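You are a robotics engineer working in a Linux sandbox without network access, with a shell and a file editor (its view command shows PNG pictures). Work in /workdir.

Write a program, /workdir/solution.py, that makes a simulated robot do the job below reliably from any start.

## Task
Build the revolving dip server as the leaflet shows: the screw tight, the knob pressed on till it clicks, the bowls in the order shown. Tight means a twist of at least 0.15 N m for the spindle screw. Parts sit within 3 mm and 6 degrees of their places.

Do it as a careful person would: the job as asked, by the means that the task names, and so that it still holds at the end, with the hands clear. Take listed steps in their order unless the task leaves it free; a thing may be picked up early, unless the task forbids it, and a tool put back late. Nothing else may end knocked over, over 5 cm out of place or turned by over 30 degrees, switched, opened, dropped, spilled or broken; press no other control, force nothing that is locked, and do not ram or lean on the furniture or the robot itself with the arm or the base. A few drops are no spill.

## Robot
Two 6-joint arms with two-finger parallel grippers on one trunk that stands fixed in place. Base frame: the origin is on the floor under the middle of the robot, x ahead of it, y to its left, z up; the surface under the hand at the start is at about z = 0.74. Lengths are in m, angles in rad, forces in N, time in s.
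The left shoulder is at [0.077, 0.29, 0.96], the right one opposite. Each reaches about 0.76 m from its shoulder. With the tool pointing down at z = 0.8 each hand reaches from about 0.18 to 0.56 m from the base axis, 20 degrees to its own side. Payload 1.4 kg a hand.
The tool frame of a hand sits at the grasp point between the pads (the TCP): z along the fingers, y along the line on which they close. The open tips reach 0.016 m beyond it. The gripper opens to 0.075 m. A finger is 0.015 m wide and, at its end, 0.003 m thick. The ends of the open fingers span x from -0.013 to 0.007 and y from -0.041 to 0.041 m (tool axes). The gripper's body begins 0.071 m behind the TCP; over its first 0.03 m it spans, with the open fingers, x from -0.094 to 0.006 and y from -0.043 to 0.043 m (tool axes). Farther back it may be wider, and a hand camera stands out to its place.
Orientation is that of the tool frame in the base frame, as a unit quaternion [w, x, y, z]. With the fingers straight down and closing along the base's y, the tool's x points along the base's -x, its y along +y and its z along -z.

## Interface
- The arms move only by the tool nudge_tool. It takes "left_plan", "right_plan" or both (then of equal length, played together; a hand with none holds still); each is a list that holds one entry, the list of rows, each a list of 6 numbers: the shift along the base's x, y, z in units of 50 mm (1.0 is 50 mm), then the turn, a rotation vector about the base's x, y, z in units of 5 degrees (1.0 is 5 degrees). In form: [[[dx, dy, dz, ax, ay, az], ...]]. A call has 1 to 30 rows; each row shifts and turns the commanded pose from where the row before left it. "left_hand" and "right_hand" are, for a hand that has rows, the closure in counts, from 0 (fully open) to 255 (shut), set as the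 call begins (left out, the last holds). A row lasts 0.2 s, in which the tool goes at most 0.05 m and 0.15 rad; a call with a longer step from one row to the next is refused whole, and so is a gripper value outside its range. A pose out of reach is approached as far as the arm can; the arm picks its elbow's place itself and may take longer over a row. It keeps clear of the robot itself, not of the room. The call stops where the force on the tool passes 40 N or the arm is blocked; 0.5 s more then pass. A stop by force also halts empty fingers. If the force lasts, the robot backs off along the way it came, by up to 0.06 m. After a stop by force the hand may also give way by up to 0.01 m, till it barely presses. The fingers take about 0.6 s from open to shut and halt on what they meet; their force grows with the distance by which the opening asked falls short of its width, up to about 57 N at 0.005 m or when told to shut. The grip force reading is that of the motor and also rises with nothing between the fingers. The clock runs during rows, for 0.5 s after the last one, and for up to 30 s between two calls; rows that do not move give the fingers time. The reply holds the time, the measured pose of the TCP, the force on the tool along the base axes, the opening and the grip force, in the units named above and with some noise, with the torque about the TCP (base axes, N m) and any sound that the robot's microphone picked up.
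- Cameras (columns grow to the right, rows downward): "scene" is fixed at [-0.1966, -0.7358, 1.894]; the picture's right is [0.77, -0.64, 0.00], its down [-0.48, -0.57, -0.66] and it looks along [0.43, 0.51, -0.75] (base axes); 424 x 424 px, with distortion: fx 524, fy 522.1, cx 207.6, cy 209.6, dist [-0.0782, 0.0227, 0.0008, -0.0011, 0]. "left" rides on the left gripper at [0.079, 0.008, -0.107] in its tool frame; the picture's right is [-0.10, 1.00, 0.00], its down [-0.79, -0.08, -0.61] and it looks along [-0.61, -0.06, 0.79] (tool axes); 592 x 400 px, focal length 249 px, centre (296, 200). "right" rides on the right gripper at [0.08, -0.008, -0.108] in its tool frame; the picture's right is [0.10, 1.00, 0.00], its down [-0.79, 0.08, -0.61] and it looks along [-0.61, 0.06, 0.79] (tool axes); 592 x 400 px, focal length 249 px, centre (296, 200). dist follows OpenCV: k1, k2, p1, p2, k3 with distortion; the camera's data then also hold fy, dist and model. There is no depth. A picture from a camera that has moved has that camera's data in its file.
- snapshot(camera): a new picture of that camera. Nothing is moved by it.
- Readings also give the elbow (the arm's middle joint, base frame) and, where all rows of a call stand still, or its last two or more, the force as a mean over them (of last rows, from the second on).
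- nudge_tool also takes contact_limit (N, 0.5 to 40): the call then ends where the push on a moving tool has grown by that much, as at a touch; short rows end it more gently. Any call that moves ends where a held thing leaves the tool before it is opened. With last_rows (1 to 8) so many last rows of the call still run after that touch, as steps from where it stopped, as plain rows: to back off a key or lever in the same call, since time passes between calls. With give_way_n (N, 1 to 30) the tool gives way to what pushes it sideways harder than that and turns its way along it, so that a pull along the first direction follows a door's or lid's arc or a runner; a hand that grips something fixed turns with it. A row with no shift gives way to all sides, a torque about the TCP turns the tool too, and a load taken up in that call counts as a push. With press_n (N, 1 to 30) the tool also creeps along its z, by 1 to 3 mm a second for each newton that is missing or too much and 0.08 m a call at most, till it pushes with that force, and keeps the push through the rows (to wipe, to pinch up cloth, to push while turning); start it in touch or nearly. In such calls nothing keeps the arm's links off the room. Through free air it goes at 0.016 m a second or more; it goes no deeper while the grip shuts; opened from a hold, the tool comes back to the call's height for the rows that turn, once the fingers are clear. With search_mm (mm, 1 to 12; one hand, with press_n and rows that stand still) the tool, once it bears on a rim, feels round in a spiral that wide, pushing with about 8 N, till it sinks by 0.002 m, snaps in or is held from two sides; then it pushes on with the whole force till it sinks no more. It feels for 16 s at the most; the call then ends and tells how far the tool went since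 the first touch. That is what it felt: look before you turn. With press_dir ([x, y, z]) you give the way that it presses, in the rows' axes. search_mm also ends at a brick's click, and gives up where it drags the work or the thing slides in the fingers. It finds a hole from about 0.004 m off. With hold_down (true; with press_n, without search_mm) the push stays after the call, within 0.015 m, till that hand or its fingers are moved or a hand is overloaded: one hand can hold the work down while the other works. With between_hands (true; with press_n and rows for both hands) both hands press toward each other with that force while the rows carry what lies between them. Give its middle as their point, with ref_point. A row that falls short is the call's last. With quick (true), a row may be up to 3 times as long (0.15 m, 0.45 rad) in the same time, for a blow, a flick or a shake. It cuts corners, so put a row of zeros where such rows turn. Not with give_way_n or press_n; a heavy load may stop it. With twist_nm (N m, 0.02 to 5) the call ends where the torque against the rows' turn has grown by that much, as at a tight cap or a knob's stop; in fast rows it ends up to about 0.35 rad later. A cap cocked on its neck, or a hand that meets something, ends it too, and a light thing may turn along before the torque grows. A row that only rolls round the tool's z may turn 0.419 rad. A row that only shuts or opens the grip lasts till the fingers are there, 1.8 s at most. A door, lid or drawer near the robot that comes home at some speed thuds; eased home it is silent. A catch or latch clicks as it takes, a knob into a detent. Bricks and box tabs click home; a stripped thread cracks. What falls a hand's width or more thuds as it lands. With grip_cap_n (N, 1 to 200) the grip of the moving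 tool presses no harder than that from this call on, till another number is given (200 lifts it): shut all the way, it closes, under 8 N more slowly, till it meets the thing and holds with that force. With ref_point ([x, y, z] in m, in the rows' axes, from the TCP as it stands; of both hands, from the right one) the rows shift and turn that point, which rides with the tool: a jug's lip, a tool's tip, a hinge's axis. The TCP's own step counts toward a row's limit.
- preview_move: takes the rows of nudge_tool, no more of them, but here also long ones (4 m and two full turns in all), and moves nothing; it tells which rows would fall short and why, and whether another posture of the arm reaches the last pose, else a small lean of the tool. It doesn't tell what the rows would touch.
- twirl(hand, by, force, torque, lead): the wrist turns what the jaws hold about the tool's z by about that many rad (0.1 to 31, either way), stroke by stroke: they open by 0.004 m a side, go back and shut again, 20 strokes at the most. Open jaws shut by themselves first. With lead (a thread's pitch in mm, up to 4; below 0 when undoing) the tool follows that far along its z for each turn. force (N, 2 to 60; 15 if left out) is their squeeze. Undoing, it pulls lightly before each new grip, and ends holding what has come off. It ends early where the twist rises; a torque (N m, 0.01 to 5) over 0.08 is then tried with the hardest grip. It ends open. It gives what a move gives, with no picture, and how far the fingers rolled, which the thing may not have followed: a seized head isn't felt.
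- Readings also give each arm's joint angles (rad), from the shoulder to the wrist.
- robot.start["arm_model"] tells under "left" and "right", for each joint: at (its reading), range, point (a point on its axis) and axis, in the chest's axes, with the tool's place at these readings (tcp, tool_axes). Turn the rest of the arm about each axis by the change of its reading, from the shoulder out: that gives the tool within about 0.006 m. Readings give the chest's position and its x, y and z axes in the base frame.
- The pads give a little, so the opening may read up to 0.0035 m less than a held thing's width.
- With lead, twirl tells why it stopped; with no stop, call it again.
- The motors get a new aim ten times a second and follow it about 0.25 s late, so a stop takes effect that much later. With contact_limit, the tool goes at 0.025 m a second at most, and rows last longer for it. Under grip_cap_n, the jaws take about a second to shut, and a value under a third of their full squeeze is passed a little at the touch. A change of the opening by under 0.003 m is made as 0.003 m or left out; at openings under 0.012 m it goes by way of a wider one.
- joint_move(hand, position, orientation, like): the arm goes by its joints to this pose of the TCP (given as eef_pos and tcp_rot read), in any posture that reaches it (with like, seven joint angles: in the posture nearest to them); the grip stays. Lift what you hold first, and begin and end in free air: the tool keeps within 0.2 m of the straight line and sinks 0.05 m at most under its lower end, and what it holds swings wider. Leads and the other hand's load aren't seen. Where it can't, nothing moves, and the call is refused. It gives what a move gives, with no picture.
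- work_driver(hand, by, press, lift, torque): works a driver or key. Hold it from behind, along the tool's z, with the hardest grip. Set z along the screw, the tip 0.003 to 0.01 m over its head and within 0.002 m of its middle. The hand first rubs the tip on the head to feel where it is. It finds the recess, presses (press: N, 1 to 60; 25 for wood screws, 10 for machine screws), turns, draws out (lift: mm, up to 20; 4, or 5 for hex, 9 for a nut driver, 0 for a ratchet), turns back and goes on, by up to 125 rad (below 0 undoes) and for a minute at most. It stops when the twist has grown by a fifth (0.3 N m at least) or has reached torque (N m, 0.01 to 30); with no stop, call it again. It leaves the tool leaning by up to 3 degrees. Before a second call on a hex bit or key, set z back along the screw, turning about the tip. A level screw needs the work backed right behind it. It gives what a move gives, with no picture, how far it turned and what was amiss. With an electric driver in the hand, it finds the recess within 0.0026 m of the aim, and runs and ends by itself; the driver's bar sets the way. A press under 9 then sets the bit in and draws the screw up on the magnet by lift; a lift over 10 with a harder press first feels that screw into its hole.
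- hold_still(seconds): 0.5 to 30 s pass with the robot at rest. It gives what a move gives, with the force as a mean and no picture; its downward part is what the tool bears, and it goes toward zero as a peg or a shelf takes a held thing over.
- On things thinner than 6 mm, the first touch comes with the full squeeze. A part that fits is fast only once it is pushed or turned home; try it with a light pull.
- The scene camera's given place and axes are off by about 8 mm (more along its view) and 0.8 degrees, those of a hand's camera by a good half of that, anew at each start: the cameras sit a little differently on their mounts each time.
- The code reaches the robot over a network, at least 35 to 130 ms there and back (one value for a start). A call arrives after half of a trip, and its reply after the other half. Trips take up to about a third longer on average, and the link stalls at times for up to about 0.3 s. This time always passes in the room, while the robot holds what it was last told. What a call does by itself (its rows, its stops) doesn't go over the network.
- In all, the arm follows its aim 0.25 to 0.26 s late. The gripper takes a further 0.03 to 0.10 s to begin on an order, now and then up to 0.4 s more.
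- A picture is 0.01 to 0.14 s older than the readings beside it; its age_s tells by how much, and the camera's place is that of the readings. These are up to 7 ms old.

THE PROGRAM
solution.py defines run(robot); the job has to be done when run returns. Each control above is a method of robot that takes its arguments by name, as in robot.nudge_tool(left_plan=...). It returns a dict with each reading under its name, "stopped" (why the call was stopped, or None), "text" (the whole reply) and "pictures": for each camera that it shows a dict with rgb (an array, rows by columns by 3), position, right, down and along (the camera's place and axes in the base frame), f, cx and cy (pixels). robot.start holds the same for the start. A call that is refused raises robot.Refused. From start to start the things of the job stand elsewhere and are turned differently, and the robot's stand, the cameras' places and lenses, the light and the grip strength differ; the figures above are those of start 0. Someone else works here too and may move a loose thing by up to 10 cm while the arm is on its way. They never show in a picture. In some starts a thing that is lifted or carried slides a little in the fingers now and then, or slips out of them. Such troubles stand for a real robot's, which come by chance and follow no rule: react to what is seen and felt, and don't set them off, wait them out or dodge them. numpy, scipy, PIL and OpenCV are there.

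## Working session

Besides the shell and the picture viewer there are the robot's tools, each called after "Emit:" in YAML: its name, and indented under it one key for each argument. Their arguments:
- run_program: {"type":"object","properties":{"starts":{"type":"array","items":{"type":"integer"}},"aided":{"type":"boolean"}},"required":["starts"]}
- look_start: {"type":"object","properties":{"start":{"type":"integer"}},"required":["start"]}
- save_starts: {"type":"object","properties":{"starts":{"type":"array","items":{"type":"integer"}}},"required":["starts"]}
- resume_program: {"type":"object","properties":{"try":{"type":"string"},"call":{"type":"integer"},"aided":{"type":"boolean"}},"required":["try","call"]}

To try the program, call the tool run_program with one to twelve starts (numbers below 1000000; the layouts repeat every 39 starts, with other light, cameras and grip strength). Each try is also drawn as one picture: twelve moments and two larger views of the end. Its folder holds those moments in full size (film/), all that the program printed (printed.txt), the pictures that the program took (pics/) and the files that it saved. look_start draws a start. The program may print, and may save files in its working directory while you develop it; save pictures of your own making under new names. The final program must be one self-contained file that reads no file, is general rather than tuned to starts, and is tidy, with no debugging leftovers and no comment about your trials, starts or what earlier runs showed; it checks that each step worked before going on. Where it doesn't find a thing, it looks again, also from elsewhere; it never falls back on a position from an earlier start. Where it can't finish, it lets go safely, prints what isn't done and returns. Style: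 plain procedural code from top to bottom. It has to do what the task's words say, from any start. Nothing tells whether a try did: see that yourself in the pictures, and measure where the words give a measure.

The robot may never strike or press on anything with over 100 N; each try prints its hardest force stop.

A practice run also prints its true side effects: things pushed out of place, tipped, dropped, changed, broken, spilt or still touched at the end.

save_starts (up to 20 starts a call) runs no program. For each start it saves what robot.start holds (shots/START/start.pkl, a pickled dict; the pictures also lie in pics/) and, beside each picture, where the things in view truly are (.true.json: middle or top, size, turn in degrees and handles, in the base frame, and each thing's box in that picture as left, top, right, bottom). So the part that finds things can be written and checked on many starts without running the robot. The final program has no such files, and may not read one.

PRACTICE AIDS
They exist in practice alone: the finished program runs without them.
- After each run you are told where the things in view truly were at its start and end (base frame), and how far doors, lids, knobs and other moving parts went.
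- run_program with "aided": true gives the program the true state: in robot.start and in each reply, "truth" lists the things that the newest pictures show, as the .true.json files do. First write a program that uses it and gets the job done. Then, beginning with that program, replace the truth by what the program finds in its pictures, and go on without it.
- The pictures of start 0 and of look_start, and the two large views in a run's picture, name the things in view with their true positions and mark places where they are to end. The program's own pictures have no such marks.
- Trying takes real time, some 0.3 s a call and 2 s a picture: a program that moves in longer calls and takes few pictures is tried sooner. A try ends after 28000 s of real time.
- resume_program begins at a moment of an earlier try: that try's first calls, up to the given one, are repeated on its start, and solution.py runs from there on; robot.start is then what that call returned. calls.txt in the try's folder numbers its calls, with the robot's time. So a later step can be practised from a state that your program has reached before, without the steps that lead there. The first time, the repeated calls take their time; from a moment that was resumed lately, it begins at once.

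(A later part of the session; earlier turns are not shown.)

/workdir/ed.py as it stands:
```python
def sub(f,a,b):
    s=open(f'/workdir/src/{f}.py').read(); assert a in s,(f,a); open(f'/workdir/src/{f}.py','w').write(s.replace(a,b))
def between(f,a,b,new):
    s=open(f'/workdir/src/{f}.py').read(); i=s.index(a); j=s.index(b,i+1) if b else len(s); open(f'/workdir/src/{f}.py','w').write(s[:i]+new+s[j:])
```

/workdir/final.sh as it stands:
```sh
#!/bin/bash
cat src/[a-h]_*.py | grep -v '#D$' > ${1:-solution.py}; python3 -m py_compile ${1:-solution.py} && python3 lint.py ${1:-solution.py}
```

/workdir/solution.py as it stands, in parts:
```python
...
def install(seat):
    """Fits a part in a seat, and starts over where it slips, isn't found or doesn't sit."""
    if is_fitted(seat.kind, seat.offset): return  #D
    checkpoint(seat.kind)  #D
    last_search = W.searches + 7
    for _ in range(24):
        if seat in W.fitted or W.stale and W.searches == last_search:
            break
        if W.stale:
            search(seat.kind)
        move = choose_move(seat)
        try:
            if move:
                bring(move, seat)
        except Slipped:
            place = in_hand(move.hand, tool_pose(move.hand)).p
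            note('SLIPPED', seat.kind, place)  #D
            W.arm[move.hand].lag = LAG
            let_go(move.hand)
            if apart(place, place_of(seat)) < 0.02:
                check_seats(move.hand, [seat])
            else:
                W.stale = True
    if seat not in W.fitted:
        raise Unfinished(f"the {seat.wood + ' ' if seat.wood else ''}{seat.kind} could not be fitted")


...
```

View /workdir/v/a.png

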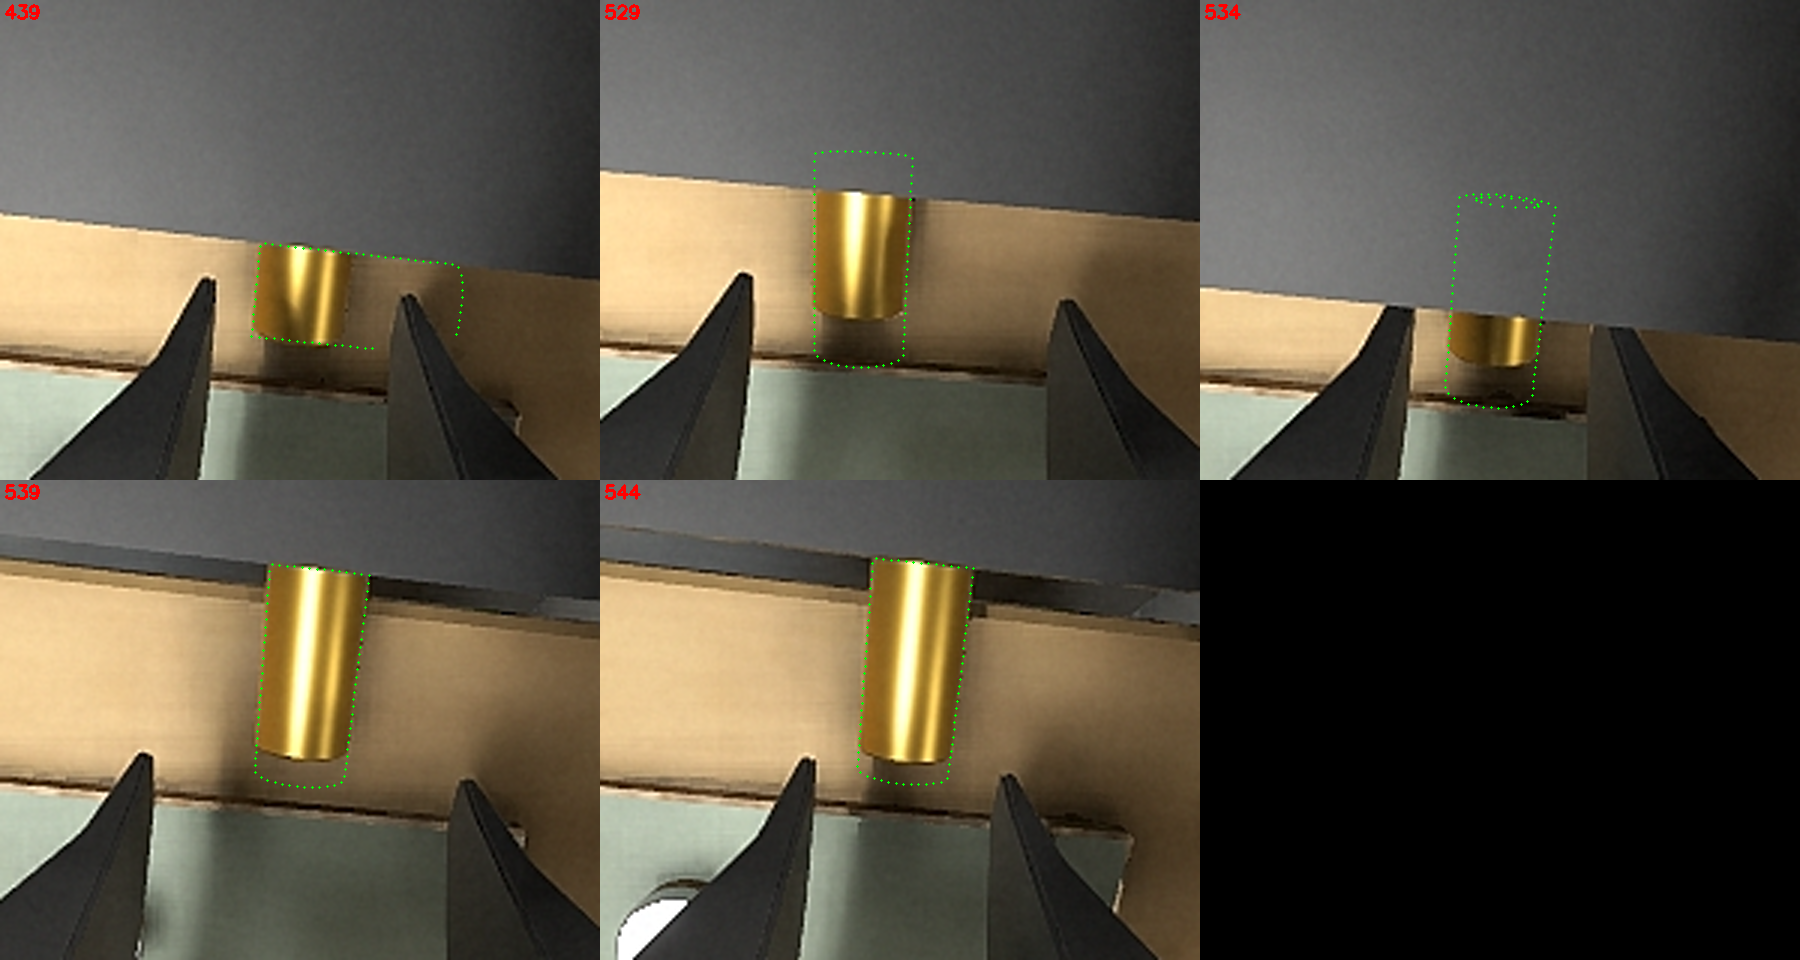

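```bash
cd /workdir && python3 - <<'E'
from ed import *
sub('h_job','for _ in range(24):','for _ in range(36):')
E
./final.sh && cp solution.py v/final_c12a.py && cp -r src src_bak_c12a && sed -n 1,60p solution.py && grep -n '#' solution.py | grep -v '# -----' | cut -c1-170; grep -c 'note(\|truth\|checkpoint\|pickle\|open(' solution.py
```

```text
unused top []
attrs never read []
2050 lines; over 130: [] over 120: 0
"""Builds the revolving dip server: glides, bush, top, washer, screw, knob, bowls."""
from functools import lru_cache
from itertools import product
from types import SimpleNamespace as Bag

import cv2
import numpy as np
from scipy.optimize import least_squares, linear_sum_assignment
from scipy.spatial.transform import Rotation

W = Bag()  # what the program knows about the robot and the table


class Unfinished(Exception):
    """A step could not be done."""


class Slipped(Unfinished):
    """The fingers of a hand have lost what they held."""


# ---------------------------------------------------------------- geometry

UP = np.array([0.0, 0.0, 1.0])
DOWN = np.diag([-1.0, 1.0, -1.0])
DEG = np.pi / 180
TABLE, MAT = 0.740, 0.749


def turn(vector):
    return cv2.Rodrigues(np.asarray(vector, float))[0]


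def turn_vector(R):
    return Rotation.from_matrix(R).as_rotvec()


def rx(a):
    c, s = np.cos(a), np.sin(a)
    return np.array([[1, 0, 0], [0, c, -s], [0, s, c]])


def ry(a):
    c, s = np.cos(a), np.sin(a)
    return np.array([[c, 0, s], [0, 1, 0], [-s, 0, c]])


def rz(a):
    c, s = np.cos(a), np.sin(a)
    return np.array([[c, -s, 0], [s, c, 0], [0, 0, 1]])


def norm(v):
    return float(np.linalg.norm(v))


def unit(v):
    return np.asarray(v, float) / max(norm(v), 1e-12)


11:W = Bag()  # what the program knows about the robot and the table
260:RUN_UP = np.array([0.022, 0.04, 0.04, -0.08, -0.025, 0])  # each joint comes from the side that a descent keeps
435:WHITE = np.float32(60000)  # smoothed pictures are kept as whole numbers, to save memory
462:    view.rgb = view.rgb[:280].copy()  # lower down, a picture shows little but the hand
622:# an arm's errors in mrad and mm: six joint offsets, four sags, the camera's mount (six), the stand's shift and lean
783:    W.barred, W.empty = [], []  # stances that have failed, and places where a part was sought in vain
818:# tiers: radius and height of the cylinders that hold a part.
819:# rests: the ways it can lie, as the lean of its axis in degrees and the height of its foot's middle.
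820:# width, grip, force: the jaws' gap on it, where on its axis they take it (upright, lying), and how hard.
821:# seat, entry: height of its foot over the base's when it is fitted, and how far it goes in.
822:# topple: the slant in degrees from which it falls back on its foot.
848:# the bowls' woods in the leaflet's order, clockwise from above, with their pinkness, warmth and brightness
1237:    heights[:, abs(GRID_Y - W.middle[1]) > 0.585] = 0.885  # furniture beside the table
1248:PLAY = 0.014  # how much wider than a part the jaws open
1263:    solid = solid - 0.005 * rims  # a fingertip may come to rest on the edge of a board or a recess
1370:            unseen = (TILTS > 42 * DEG) * (part.kind == "bush")  # from so low the camera misses the base
1420:# where a part is tried next, in mm along and across the camera's view, if it has not gone in
1634:    # a part that touches down slides away from the camera, by so many mm
1641:                return False  # it has turned so far in the fingers that the camera would come down on the server
1655:            lower(hand, height)  # it binds while it is held, and slides the rest of the way once it is let go
1664:            return False  # it has been levered round in the fingers and has to be taken anew
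1665:        seen = seat.kind == "bowl" and come_to_seat(hand, seat, upright(hand, yaw))  # the top may have turned
1937:PITCH, THREAD = 0.00125, 0.0067  # how far the screw goes down in a turn, and in all
0
```

Emit:
run_program:
  starts: [2042,2043,2044,2045,2046,2047,2048,2049,2050,2051]

```text
start 2042: the program ran to its end; ended at 1196 s after 812 calls; force stops 0; side effects: none; picture: runs/046_start2042/film.png
truly, at the start (base frame, m): server base middle [0.403, 0.096, 0.772], turned 76.0 degrees; ball glide middle [0.324, 0.517, 0.759], turned -85.0 degrees; ball glide middle [0.34, 0.449, 0.759], turned -165.0 degrees; ball glide middle [0.359, 0.398, 0.759], turned -163.0 degrees; ball glide middle [0.338, 0.345, 0.759], turned -85.0 degrees; ball glide middle [0.343, 0.288, 0.759], turned -85.0 degrees; ball glide middle [0.398, 0.289, 0.759], turned -85.0 degrees; spindle bush middle [0.362, -0.09, 0.772], turned 86.0 degrees; server top middle [0.54, 0.509, 0.765], turned 147.0 degrees; stepped washer middle [0.304, -0.157, 0.759], turned -93.0 degrees; walnut dip bowl middle [0.472, -0.272, 0.764], turned 166.0 degrees; cherry dip bowl middle [0.548, -0.294, 0.764], turned -93.0 degrees; purpleheart dip bowl middle [0.29, -0.092, 0.764], turned -78.0 degrees; oak dip bowl middle [0.308, -0.307, 0.764], turned 29.0 degrees; padauk dip bowl middle [0.552, -0.204, 0.764], turned -93.0 degrees; spindle screw middle [0.418, -0.146, 0.754], turned 54.0 degrees
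truly, at the end (base frame, m): server base middle [0.403, 0.096, 0.772], turned 75.0 degrees; server top middle [0.404, 0.096, 0.791], turned 85.0 degrees; walnut dip bowl middle [0.435, 0.171, 0.796], turned 136.0 degrees; cherry dip bowl middle [0.343, 0.149, 0.796], turned -64.0 degrees; purpleheart dip bowl middle [0.335, 0.055, 0.796], turned -64.0 degrees; oak dip bowl middle [0.422, 0.019, 0.796], turned 43.0 degrees; padauk dip bowl middle [0.484, 0.09, 0.796], turned -94.0 degrees; dome knob middle [0.404, 0.096, 0.815], turned -77.0 degrees; blue tee hex key middle [0.377, -0.241, 0.797], turned -93.0 degrees; first server parts board middle [0.471, 0.414, 0.744], turned -85.0 degrees; second server parts board middle [0.428, -0.193, 0.764], turned -93.0 degrees
The dip server is built.

start 2043: the program ran to its end; ended at 1954 s after 1256 calls; force stops 0; side effects: none; picture: runs/046_start2043/film.png
truly, at the start (base frame, m): server base middle [0.554, 0.169, 0.772], turned 169.0 degrees; ball glide middle [0.45, 0.576, 0.759], turned 97.0 degrees; ball glide middle [0.455, 0.446, 0.759], turned 82.0 degrees; ball glide middle [0.53, 0.325, 0.759], turned 64.0 degrees; ball glide middle [0.445, 0.33, 0.759], turned -145.0 degrees; ball glide middle [0.412, 0.474, 0.759], turned 84.0 degrees; ball glide middle [0.62, 0.37, 0.759], turned -64.0 degrees; spindle bush middle [0.417, -0.252, 0.772], turned -109.0 degrees; server top middle [0.63, 0.566, 0.765], turned 116.0 degrees; stepped washer middle [0.405, -0.11, 0.759], turned -90.0 degrees; walnut dip bowl middle [0.57, -0.145, 0.764], turned -90.0 degrees; cherry dip bowl middle [0.648, -0.25, 0.764], turned 161.0 degrees; purpleheart dip bowl middle [0.408, -0.045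, 0.764], turned 173.0 degrees; oak dip bowl middle [0.545, -0.23, 0.764], turned -79.0 degrees; padauk dip bowl middle [0.655, -0.145, 0.764], turned -90.0 degrees; spindle screw middle [0.44, -0.126, 0.754], turned 179.0 degrees
truly, at the end (base frame, m): server base middle [0.594, 0.111, 0.772], turned 170.0 degrees; server top middle [0.595, 0.111, 0.791], turned 68.0 degrees; walnut dip bowl middle [0.646, 0.173, 0.796], turned -62.0 degrees; cherry dip bowl middle [0.552, 0.179, 0.796], turned -159.0 degrees; purpleheart dip bowl middle [0.518, 0.091, 0.796], turned -174.0 degrees; oak dip bowl middle [0.589, 0.031, 0.796], turned -125.0 degrees; padauk dip bowl middle [0.669, 0.082, 0.796], turned -1.0 degrees; dome knob middle [0.595, 0.111, 0.815], turned 151.0 degrees; blue tee hex key middle [0.482, -0.19, 0.797], turned -90.0 degrees; first server parts board middle [0.558, 0.466, 0.744], turned -86.0 degrees; second server parts board middle [0.53, -0.14, 0.764], turned -90.0 degrees
The dip server is built.

start 2044: the program ran to its end; ended at 1444 s after 952 calls; force stops 0; side effects: none; picture: runs/046_start2044/film.png
truly, at the start (base frame, m): server base middle [0.486, 0.029, 0.772], turned -172.0 degrees; ball glide middle [0.349, 0.408, 0.759], turned 150.0 degrees; ball glide middle [0.508, 0.22, 0.759], turned -87.0 degrees; ball glide middle [0.354, 0.287, 0.759], turned 178.0 degrees; ball glide middle [0.365, 0.248, 0.759], turned -85.0 degrees; ball glide middle [0.37, 0.191, 0.759], turned -85.0 degrees; ball glide middle [0.425, 0.192, 0.759], turned -85.0 degrees; spindle bush middle [0.411, -0.157, 0.772], turned -93.0 degrees; server top middle [0.557, 0.398, 0.765], turned -166.0 degrees; stepped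 washer middle [0.356, -0.256, 0.759], turned -90.0 degrees; walnut dip bowl middle [0.521, -0.292, 0.764], turned -90.0 degrees; cherry dip bowl middle [0.605, -0.383, 0.764], turned -90.0 degrees; purpleheart dip bowl middle [0.327, -0.19, 0.764], turned -27.0 degrees; oak dip bowl middle [0.363, -0.403, 0.764], turned 132.0 degrees; padauk dip bowl middle [0.606, -0.293, 0.764], turned -90.0 degrees; spindle screw middle [0.472, -0.264, 0.754], turned 52.0 degrees
truly, at the end (base frame, m): server base middle [0.432, 0.046, 0.772], turned -158.0 degrees; server top middle [0.432, 0.047, 0.791], turned 149.0 degrees; stepped washer middle [0.432, 0.047, 0.81], turned -67.0 degrees; walnut dip bowl middle [0.473, 0.116, 0.796], turned 16.0 degrees; cherry dip bowl middle [0.378, 0.108, 0.796], turned -17.0 degrees; purpleheart dip bowl middle [0.358, 0.015, 0.796], turned -12.0 degrees; oak dip bowl middle [0.439, -0.033, 0.796], turned -151.0 degrees; spindle screw middle [0.432, 0.046, 0.809], turned -163.0 degrees; dome knob middle [0.432, 0.047, 0.815], turned 133.0 degrees; blue tee hex key middle [0.432, -0.336, 0.797], turned -90.0 degrees; second server parts board middle [0.481, -0.287, 0.764], turned -90.0 degrees; first server parts board middle [0.498, 0.317, 0.744], turned -85.0 degrees; finishing pyramid middle [0.569, 0.707, 0.9], turned 90.0 degrees; workshop drawing middle [0.34, 0.83, 0.88], its own corners [[0.428, 0.736, 0.88], [0.399, 0.944, 0.88], [0.252, 0.924, 0.88], [0.281, 0.716, 0.88]], 100% lying open
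The dip server is built.

start 2045: the program ran to its end; ended at 1192 s after 802 calls; force stops 0; side effects: none; picture: runs/046_start2045/film.png
truly, at the start (base frame, m): server base middle [0.441, 0.047, 0.772], turned -94.0 degrees; ball glide middle [0.276, 0.463, 0.759], turned -164.0 degrees; ball glide middle [0.28, 0.38, 0.759], turned -62.0 degrees; ball glide middle [0.324, 0.353, 0.759], turned -35.0 degrees; ball glide middle [0.449, 0.213, 0.759], turned -100.0 degrees; ball glide middle [0.306, 0.298, 0.759], turned -89.0 degrees; ball glide middle [0.347, 0.232, 0.759], turned -90.0 degrees; spindle bush middle [0.256, -0.076, 0.75], turned 54.0 degrees; server top middle [0.503, 0.367, 0.765], turned 3.0 degrees; stepped washer middle [0.305, -0.21, 0.759], turned -90.0 degrees; walnut dip bowl middle [0.47, -0.245, 0.764], turned -90.0 degrees; cherry dip bowl middle [0.585, -0.325, 0.764], turned -117.0 degrees; purpleheart dip bowl middle [0.479, -0.146, 0.764], turned 90.0 degrees; oak dip bowl middle [0.47, -0.335, 0.764], turned -90.0 degrees; padauk dip bowl middle [0.555, -0.245, 0.764], turned -90.0 degrees; spindle screw middle [0.305, -0.28, 0.762], turned -90.0 degrees
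truly, at the end (base frame, m): server base middle [0.441, 0.048, 0.772], turned -94.0 degrees; server top middle [0.442, 0.049, 0.791], turned -41.0 degrees; stepped washer middle [0.441, 0.049, 0.81], turned -98.0 degrees; walnut dip bowl middle [0.449, 0.13, 0.796], turned 30.0 degrees; cherry dip bowl middle [0.368, 0.081, 0.796], turned -72.0 degrees; purpleheart dip bowl middle [0.389, -0.011, 0.796], turned 118.0 degrees; oak dip bowl middle [0.483, -0.02, 0.796], turned -77.0 degrees; spindle screw middle [0.441, 0.048, 0.809], turned 71.0 degrees; dome knob middle [0.442, 0.049, 0.815], turned 3.0 degrees; blue tee hex key middle [0.382, -0.29, 0.797], turned -90.0 degrees; first server parts board middle [0.43, 0.35, 0.744], turned -90.0 degrees; second server parts board middle [0.43, -0.24, 0.764], turned -90.0 degrees; finishing pyramid middle [0.519, 0.757, 0.9], turned 90.0 degrees
The dip server is built.

start 2046: the program ran to its end; ended at 1655 s after 1099 calls; force stops 0; side effects: none; picture: runs/046_start2046/film.png
truly, at the start (base frame, m): server base middle [0.536, 0.13, 0.772], turned -85.0 degrees; ball glide middle [0.408, 0.515, 0.759], turned 165.0 degrees; ball glide middle [0.399, 0.472, 0.759], turned -82.0 degrees; ball glide middle [0.407, 0.415, 0.759], turned -82.0 degrees; ball glide middle [0.422, 0.377, 0.759], turned 42.0 degrees; ball glide middle [0.429, 0.28, 0.759], turned -20.0 degrees; ball glide middle [0.478, 0.306, 0.759], turned -82.0 degrees; spindle bush middle [0.375, -0.106, 0.772], turned 135.0 degrees; server top middle [0.58, 0.445, 0.765], turned -82.0 degrees; stepped washer middle [0.405, -0.16, 0.759], turned -90.0 degrees; walnut dip bowl middle [0.57, -0.195, 0.764],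 turned -90.0 degrees; cherry dip bowl middle [0.488, -0.052, 0.764], turned 39.0 degrees; purpleheart dip bowl middle [0.671, -0.093, 0.764], turned -88.0 degrees; oak dip bowl middle [0.57, -0.285, 0.764], turned -90.0 degrees; padauk dip bowl middle [0.655, -0.195, 0.764], turned -90.0 degrees; spindle screw middle [0.419, -0.111, 0.754], turned 165.0 degrees
truly, at the end (base frame, m): server base middle [0.424, 0.085, 0.772], turned -73.0 degrees; server top middle [0.424, 0.085, 0.791], turned -127.0 degrees; cherry dip bowl middle [0.36, 0.134, 0.796], turned -22.0 degrees; purpleheart dip bowl middle [0.358, 0.04, 0.796], turned -69.0 degrees; oak dip bowl middle [0.447, 0.008, 0.796], turned -77.0 degrees; padauk dip bowl middle [0.503, 0.084, 0.796], turned -44.0 degrees; dome knob middle [0.424, 0.085, 0.815], turned -169.0 degrees; blue tee hex key middle [0.482, -0.24, 0.797], turned -90.0 degrees; first server parts board middle [0.543, 0.435, 0.744], turned -82.0 degrees; second server parts board middle [0.53, -0.19, 0.764], turned -90.0 degrees
The dip server is built.

start 2047: the program ran to its end; ended at 1260 s after 855 calls; force stops 0; side effects: none; picture: runs/046_start2047/film.png
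truly, at the start (base frame, m): server base middle [0.473, -0.045, 0.772], turned 3.0 degrees; ball glide middle [0.355, 0.369, 0.759], turned -57.0 degrees; ball glide middle [0.426, 0.179, 0.759], turned -3.0 degrees; ball glide middle [0.543, 0.172, 0.759], turned -29.0 degrees; ball glide middle [0.349, 0.197, 0.759], turned 175.0 degrees; ball glide middle [0.619, 0.11, 0.759], turned 75.0 degrees; ball glide middle [0.433, 0.137, 0.759], turned -30.0 degrees; spindle bush middle [0.326, -0.237, 0.772], turned -144.0 degrees; server top middle [0.514, 0.336, 0.765], turned 177.0 degrees; stepped washer middle [0.358, -0.315, 0.759], turned -90.0 degrees; walnut dip bowl middle [0.495, -0.362, 0.764], turned 32.0 degrees; cherry dip bowl middle [0.334, -0.433, 0.764], turned -49.0 degrees; purpleheart dip bowl middle [0.612, -0.221, 0.764], turned -130.0 degrees; oak dip bowl middle [0.426, -0.237, 0.764], turned 156.0 degrees; spindle screw middle [0.369, -0.353, 0.754], turned 163.0 degrees; dome knob middle [0.523, -0.258, 0.77], turned -90.0 degrees
truly, at the end (base frame, m): server base middle [0.393, 0.022, 0.772], turned -3.0 degrees; server top middle [0.393, 0.022, 0.791], turned 134.0 degrees; stepped washer middle [0.393, 0.022, 0.81], turned -36.0 degrees; walnut dip bowl middle [0.451, 0.078, 0.796], turned 167.0 degrees; cherry dip bowl middle [0.359, 0.093, 0.796], turned 56.0 degrees; purpleheart dip bowl middle [0.315, 0.01, 0.796], turned -100.0 degrees; oak dip bowl middle [0.38, -0.058, 0.796], turned -158.0 degrees; padauk dip bowl middle [0.464, -0.015, 0.796], turned -60.0 degrees; spindle screw middle [0.393, 0.022, 0.809], turned 38.0 degrees; dome knob middle [0.393, 0.022, 0.814], turned -45.0 degrees; blue tee hex key middle [0.433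, -0.396, 0.797], turned -88.0 degrees; second server parts board middle [0.482, -0.346, 0.764], turned -90.0 degrees; first server parts board middle [0.478, 0.26, 0.744], turned -94.0 degrees
The dip server is built.

start 2048: the program ran to its end; ended at 1251 s after 849 calls; force stops 0; side effects: none; picture: runs/046_start2048/film.png
truly, at the start (base frame, m): server base middle [0.494, -0.011, 0.772], turned -86.0 degrees; ball glide middle [0.389, 0.33, 0.759], turned -28.0 degrees; ball glide middle [0.407, 0.223, 0.759], turned -144.0 degrees; ball glide middle [0.429, 0.296, 0.759], turned -14.0 degrees; ball glide middle [0.434, 0.405, 0.759], turned 131.0 degrees; ball glide middle [0.338, 0.237, 0.759], turned 144.0 degrees; ball glide middle [0.393, 0.183, 0.759], turned -93.0 degrees; spindle bush middle [0.441, -0.166, 0.772], turned 14.0 degrees; server top middle [0.575, 0.282, 0.765], turned -2.0 degrees; stepped washer middle [0.353, -0.254, 0.759], turned -93.0 degrees; walnut dip bowl middle [0.477, -0.243, 0.764], turned 12.0 degrees; cherry dip bowl middle [0.597, -0.416, 0.764], turned 129.0 degrees; purpleheart dip bowl middle [0.639, -0.198, 0.764], turned 95.0 degrees; oak dip bowl middle [0.511, -0.388, 0.764], turned -93.0 degrees; padauk dip bowl middle [0.6, -0.303, 0.764], turned -93.0 degrees; spindle screw middle [0.348, -0.349, 0.754], turned 106.0 degrees
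truly, at the end (base frame, m): server base middle [0.416, 0.041, 0.772], turned -88.0 degrees; server top middle [0.417, 0.041, 0.791], turned -31.0 degrees; stepped washer middle [0.417, 0.041, 0.81], turned -66.0 degrees; walnut dip bowl middle [0.41, 0.121, 0.796], turned 102.0 degrees; cherry dip bowl middle [0.338, 0.06, 0.796], turned -171.0 degrees; purpleheart dip bowl middle [0.374, -0.027, 0.796], turned 122.0 degrees; oak dip bowl middle [0.469, -0.02, 0.796], turned -64.0 degrees; padauk dip bowl middle [0.49, 0.072, 0.796], turned -29.0 degrees; spindle screw middle [0.416, 0.041, 0.809], turned 13.0 degrees; dome knob middle [0.417, 0.041, 0.815], turned 26.0 degrees; blue tee hex key middle [0.425, -0.338, 0.797], turned -93.0 degrees; second server parts board middle [0.476, -0.291, 0.764], turned -93.0 degrees; first server parts board middle [0.482, 0.296, 0.744], turned -93.0 degrees
The dip server is built.

start 2049: the program ran to its end; ended at 1360 s after 890 calls; force stops 0; side effects: none; picture: runs/046_start2049/film.png
truly, at the start (base frame, m): server base middle [0.528, -0.023, 0.772], turned -83.0 degrees; ball glide middle [0.402, 0.361, 0.759], turned -86.0 degrees; ball glide middle [0.406, 0.303, 0.759], turned -86.0 degrees; ball glide middle [0.439, 0.155, 0.759], turned 99.0 degrees; ball glide middle [0.638, 0.151, 0.759], turned 63.0 degrees; ball glide middle [0.542, 0.141, 0.759], turned 44.0 degrees; ball glide middle [0.495, 0.139, 0.759], turned -20.0 degrees; spindle bush middle [0.371, -0.397, 0.772], turned -149.0 degrees; server top middle [0.6, 0.352, 0.765], turned 151.0 degrees; stepped washer middle [0.405, -0.31, 0.759], turned -90.0 degrees; walnut dip bowl middle [0.646, -0.276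, 0.764], turned 2.0 degrees; cherry dip bowl middle [0.669, -0.47, 0.764], turned 176.0 degrees; purpleheart dip bowl middle [0.666, -0.201, 0.764], turned 3.0 degrees; oak dip bowl middle [0.57, -0.435, 0.764], turned -90.0 degrees; padauk dip bowl middle [0.556, -0.332, 0.764], turned 40.0 degrees; spindle screw middle [0.438, -0.356, 0.754], turned -89.0 degrees
truly, at the end (base frame, m): server base middle [0.424, 0.002, 0.772], turned -91.0 degrees; server top middle [0.425, 0.002, 0.791], turned 122.0 degrees; stepped washer middle [0.425, 0.002, 0.81], turned -81.0 degrees; walnut dip bowl middle [0.406, 0.079, 0.796], turned 76.0 degrees; cherry dip bowl middle [0.345, 0.007, 0.796], turned -137.0 degrees; purpleheart dip bowl middle [0.395, -0.073, 0.796], turned 1.0 degrees; oak dip bowl middle [0.486, -0.05, 0.796], turned -61.0 degrees; padauk dip bowl middle [0.494, 0.044, 0.796], turned 148.0 degrees; spindle screw middle [0.424, 0.002, 0.809], turned 36.0 degrees; dome knob middle [0.425, 0.002, 0.815], turned -28.0 degrees; blue tee hex key middle [0.482, -0.39, 0.797], turned -90.0 degrees; second server parts board middle [0.53, -0.34, 0.764], turned -90.0 degrees; first server parts board middle [0.548, 0.257, 0.744], turned -86.0 degrees; workshop drawing middle [0.39, 0.78, 0.88], its own corners [[0.478, 0.686, 0.88], [0.449, 0.894, 0.88], [0.302, 0.874, 0.88], [0.331, 0.666, 0.88]], 100% lying open; finishing pyramid middle [0.619, 0.657, 0.9], turned 90.0 degrees
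The dip server is built.

start 2050: the program ran to its end; ended at 1262 s after 846 calls; force stops 0; side effects: none; picture: runs/046_start2050/film.png
truly, at the start (base frame, m): server base middle [0.436, 0.046, 0.772], turned -74.0 degrees; ball glide middle [0.372, 0.389, 0.759], turned 95.0 degrees; ball glide middle [0.336, 0.387, 0.759], turned -89.0 degrees; ball glide middle [0.337, 0.329, 0.759], turned -89.0 degrees; ball glide middle [0.347, 0.281, 0.759], turned -168.0 degrees; ball glide middle [0.336, 0.244, 0.759], turned -5.0 degrees; ball glide middle [0.395, 0.213, 0.759], turned -89.0 degrees; spindle bush middle [0.331, -0.185, 0.772], turned 38.0 degrees; server top middle [0.554, 0.383, 0.765], turned 84.0 degrees; stepped washer middle [0.307, -0.271, 0.759], turned -82.0 degrees; walnut dip bowl middle [0.476, -0.283, 0.764], turned -82.0 degrees; cherry dip bowl middle [0.482, -0.386, 0.764], turned 54.0 degrees; purpleheart dip bowl middle [0.513, -0.153, 0.764], turned -18.0 degrees; oak dip bowl middle [0.352, -0.42, 0.764], turned -78.0 degrees; padauk dip bowl middle [0.56, -0.271, 0.764], turned -82.0 degrees; spindle screw middle [0.317, -0.34, 0.762], turned -82.0 degrees
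truly, at the end (base frame, m): server base middle [0.436, 0.046, 0.772], turned -74.0 degrees; server top middle [0.436, 0.047, 0.791], turned 42.0 degrees; stepped washer middle [0.436, 0.047, 0.81], turned -81.0 degrees; walnut dip bowl middle [0.427, 0.127, 0.796], turned 38.0 degrees; cherry dip bowl middle [0.357, 0.064, 0.796], turned 95.0 degrees; oak dip bowl middle [0.49, -0.012, 0.796], turned -63.0 degrees; spindle screw middle [0.436, 0.046, 0.809], turned 97.0 degrees; blue tee hex key middle [0.395, -0.34, 0.797], turned -82.0 degrees; second server parts board middle [0.435, -0.284, 0.764], turned -82.0 degrees; first server parts board middle [0.475, 0.332, 0.744], turned -89.0 degrees; finishing pyramid middle [0.519, 0.707, 0.9], turned 90.0 degrees; workshop drawing middle [0.29, 0.83, 0.88], its own corners [[0.378, 0.736, 0.88], [0.349, 0.944, 0.88], [0.202, 0.924, 0.88], [0.231, 0.716, 0.88]], 100% lying open; finishing pyramid middle [0.516, 0.776, 0.9], turned 115.0 degrees
The dip server is built.

start 2051: the program ran to its end; ended at 1254 s after 808 calls; force stops 0; side effects: none; picture: runs/046_start2051/film.png
truly, at the start (base frame, m): server base middle [0.573, 0.042, 0.772], turned -98.0 degrees; ball glide middle [0.478, 0.473, 0.759], turned -86.0 degrees; ball glide middle [0.553, 0.215, 0.759], turned 12.0 degrees; ball glide middle [0.475, 0.319, 0.759], turned 84.0 degrees; ball glide middle [0.452, 0.272, 0.759], turned 174.0 degrees; ball glide middle [0.423, 0.48, 0.759], turned -79.0 degrees; ball glide middle [0.463, 0.388, 0.759], turned 115.0 degrees; spindle bush middle [0.455, -0.14, 0.772], turned -90.0 degrees; server top middle [0.618, 0.355, 0.765], turned -90.0 degrees; stepped washer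 middle [0.455, -0.21, 0.759], turned -90.0 degrees; walnut dip bowl middle [0.62, -0.245, 0.764], turned -90.0 degrees; cherry dip bowl middle [0.535, -0.152, 0.764], turned -63.0 degrees; purpleheart dip bowl middle [0.653, -0.159, 0.764], turned 22.0 degrees; oak dip bowl middle [0.449, -0.351, 0.764], turned -131.0 degrees; padauk dip bowl middle [0.705, -0.245, 0.764], turned -90.0 degrees; spindle screw middle [0.492, -0.261, 0.754], turned 113.0 degrees
truly, at the end (base frame, m): server base middle [0.471, 0.05, 0.772], turned -81.0 degrees; server top middle [0.472, 0.051, 0.791], turned -121.0 degrees; walnut dip bowl middle [0.62, -0.245, 0.764], turned -90.0 degrees; cherry dip bowl middle [0.535, -0.152, 0.764], turned -63.0 degrees; purpleheart dip bowl middle [0.653, -0.159, 0.764], turned 22.0 degrees; oak dip bowl middle [0.519, -0.451, 0.755], turned -131.0 degrees; padauk dip bowl middle [0.705, -0.245, 0.764], turned -90.0 degrees; dome knob middle [0.474, 0.053, 0.819], turned -56.0 degrees; blue tee hex key middle [0.532, -0.29, 0.797], turned -90.0 degrees; first server parts board middle [0.58, 0.35, 0.744], turned -90.0 degrees; second server parts board middle [0.58, -0.24, 0.764], turned -90.0 degrees
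Not done: the knob did not click. Still to be fitted: bowl.
```

```bash
cd /workdir; python3 - <<'E'
import cv2,numpy as np,glob
ims=[]
for s in range(2042,2052):
    fs=sorted(glob.glob(f'runs/046_start{s}/film/*')); 
    if s==2042: print([f.split('/')[-1] for f in fs],[cv2.imread(f).shape for f in fs[-3:]], cv2.imread(f'runs/046_start{s}/film.png').shape)
E
tail -62 runs/046_start2051/calls.txt | cut -c1-140 | awk '{printf "%s | ",$0} END{print ""}' | cut -c1-1800; ls runs/046_start2051/pics/*.png | sed 's/.*\///' | sort -n | tail -16 | tr '\n' ' '
```

```text
['00_0s.png', '01_37s.png', '02_73s.png', '03_120s.png', '04_199s.png', '05_279s.png', '06_390s.png', '07_537s.png', '08_740s.png', '09_872s.png', '10_1027s.png', '11_1196s.png'] [(400, 640, 3), (400, 640, 3), (400, 640, 3)] (1000, 1280, 3)
747 1161.6 s nudge_tool | 748 1162.6 s nudge_tool | 749 1163.4 s nudge_tool | 750 1163.4 s snapshot | 751 1164.8 s nudge_tool | 752 1168.9 s nudge_tool | 753 1172.7 s nudge_tool | 754 1174.4 s nudge_tool | 755 1175.2 s nudge_tool | 756 1175.2 s snapshot | 757 1177.0 s nudge_tool | 758 1178.7 s nudge_tool | 759 1180.5 s nudge_tool | 760 1181.7 s nudge_tool | 761 1182.9 s nudge_tool | 762 1184.0 s nudge_tool | 763 1185.4 s nudge_tool | 764 1186.5 s nudge_tool | 765 1187.9 s nudge_tool | 766 1188.6 s nudge_tool | 767 1188.7 s snapshot | 768 1195.2 s nudge_tool | 769 1197.2 s nudge_tool | 770 1198.9 s nudge_tool | 771 1199.7 s nudge_tool | 772 1199.7 s snapshot | 773 1201.5 s nudge_tool | 774 1203.2 s nudge_tool | 775 1204.0 s nudge_tool | 776 1204.0 s snapshot | 777 1205.2 s nudge_tool | 778 1206.4 s nudge_tool | 779 1207.5 s nudge_tool | 780 1208.7 s nudge_tool | 781 1209.4 s nudge_tool | 782 1209.5 s snapshot | 783 1213.1 s nudge_tool | 784 1215.2 s nudge_tool | 785 1217.8 s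 nudge_tool | 786 1219.1 s nudge_tool | 787 1220.2 s nudge_tool | 788 1221.8 s nudge_tool | 789 1223.1 s nudge_tool | 790 1223.9 s nudge_tool | 791 1223.9 s snapshot | 792 1225.4 s nudge_tool | 793 1230.4 s nudge_tool | 794 1234.6 s nudge_tool | 795 1236.3 s nudge_tool | 796 1237.0 s nudge_tool | 797 1237.1 s snapshot | 798 1238.2 s nudge_tool | 799 1240.2 s nudge_tool | 800 1241.9 s nudge_tool | 801 1242.7 s nudge_tool | 802 1242.7 s snapshot | 803 1243.8 s nudge_tool | 804 1246.8 s nudge_tool | 805 1248.5 s nudge_tool | 806 1249.3 s nudge_tool | 807 1249.3 s snapshot | 808 1253.5 s nudge_tool | 
729_left.png 742_left.png 756_left.png 770_left.png 784_left.png 795_left.png 805_left.png 812_right.png 823_right.png 828_right.png 832_right.png 838_right.png 847_right.png 854_left.png 859_left.png 864_left.png 
```

View /workdir/runs/046_start2051/film.png

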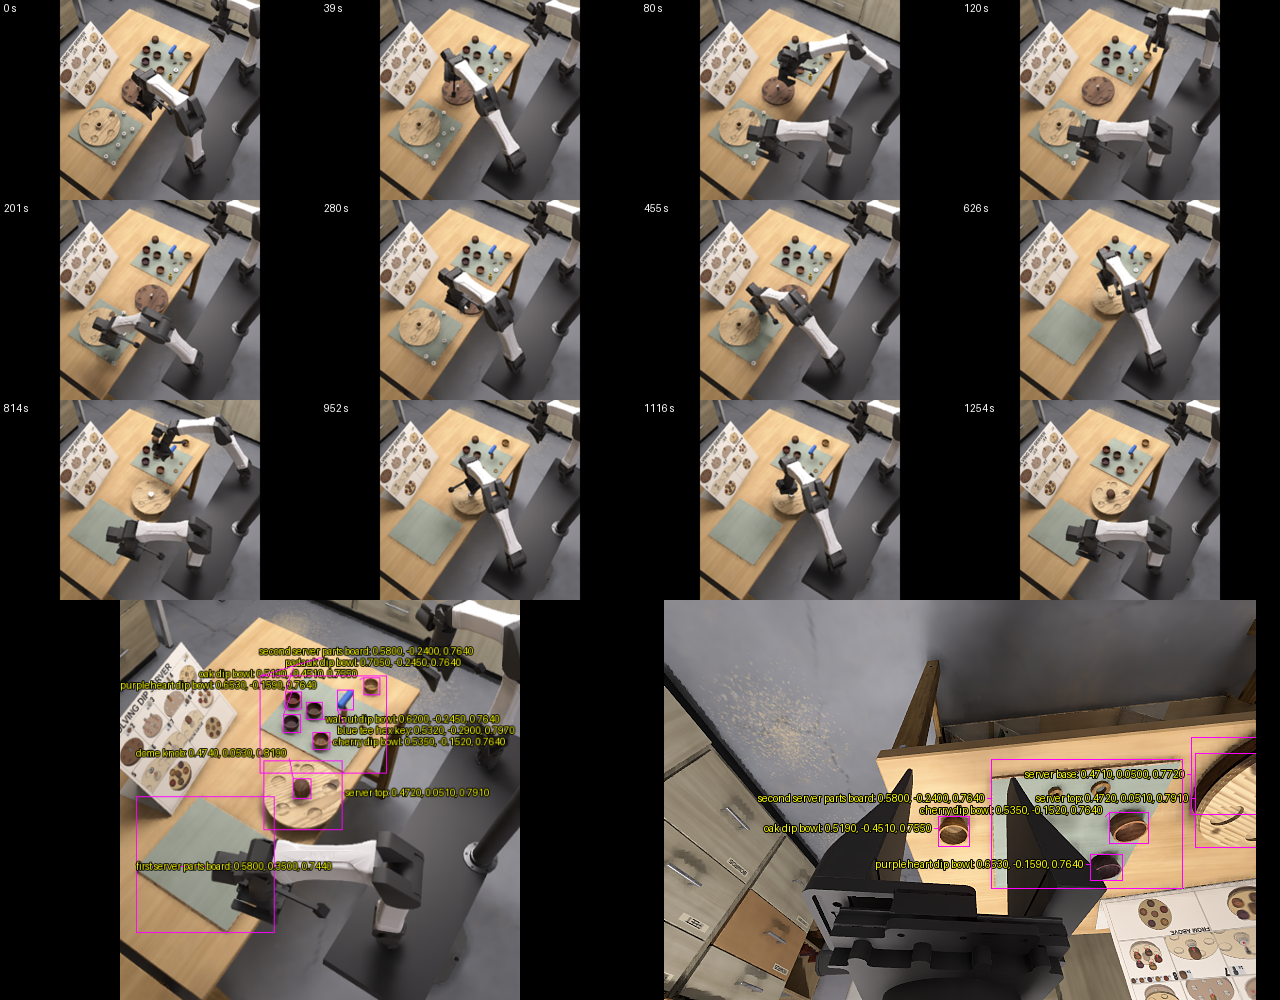

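```bash
cd /workdir; ls runs/046_start2051 | head -20; ls runs/046_start2051/film; ls runs/046_start2051/pics | tail -40; cat runs/046_start2051/printed.txt | tail -20
```

```text
calls.txt
film
film.png
pics
printed.txt
solution.py
00_0s.png
01_39s.png
02_80s.png
03_120s.png
04_201s.png
05_280s.png
06_455s.png
07_626s.png
08_814s.png
09_952s.png
10_1116s.png
11_1254s.png
681_left.json
681_left.png
694_left.json
694_left.png
705_left.json
705_left.png
717_left.json
717_left.png
729_left.json
729_left.png
742_left.json
742_left.png
756_left.json
756_left.png
770_left.json
770_left.png
784_left.json
784_left.png
795_left.json
795_left.png
805_left.json
805_left.png
812_right.json
812_right.png
823_right.json
823_right.png
828_right.json
828_right.png
832_right.json
832_right.png
838_right.json
838_right.png
847_right.json
847_right.png
854_left.json
854_left.png
859_left.json
859_left.png
864_left.json
864_left.png
Not done: the knob did not click. Still to be fitted: bowl.
```

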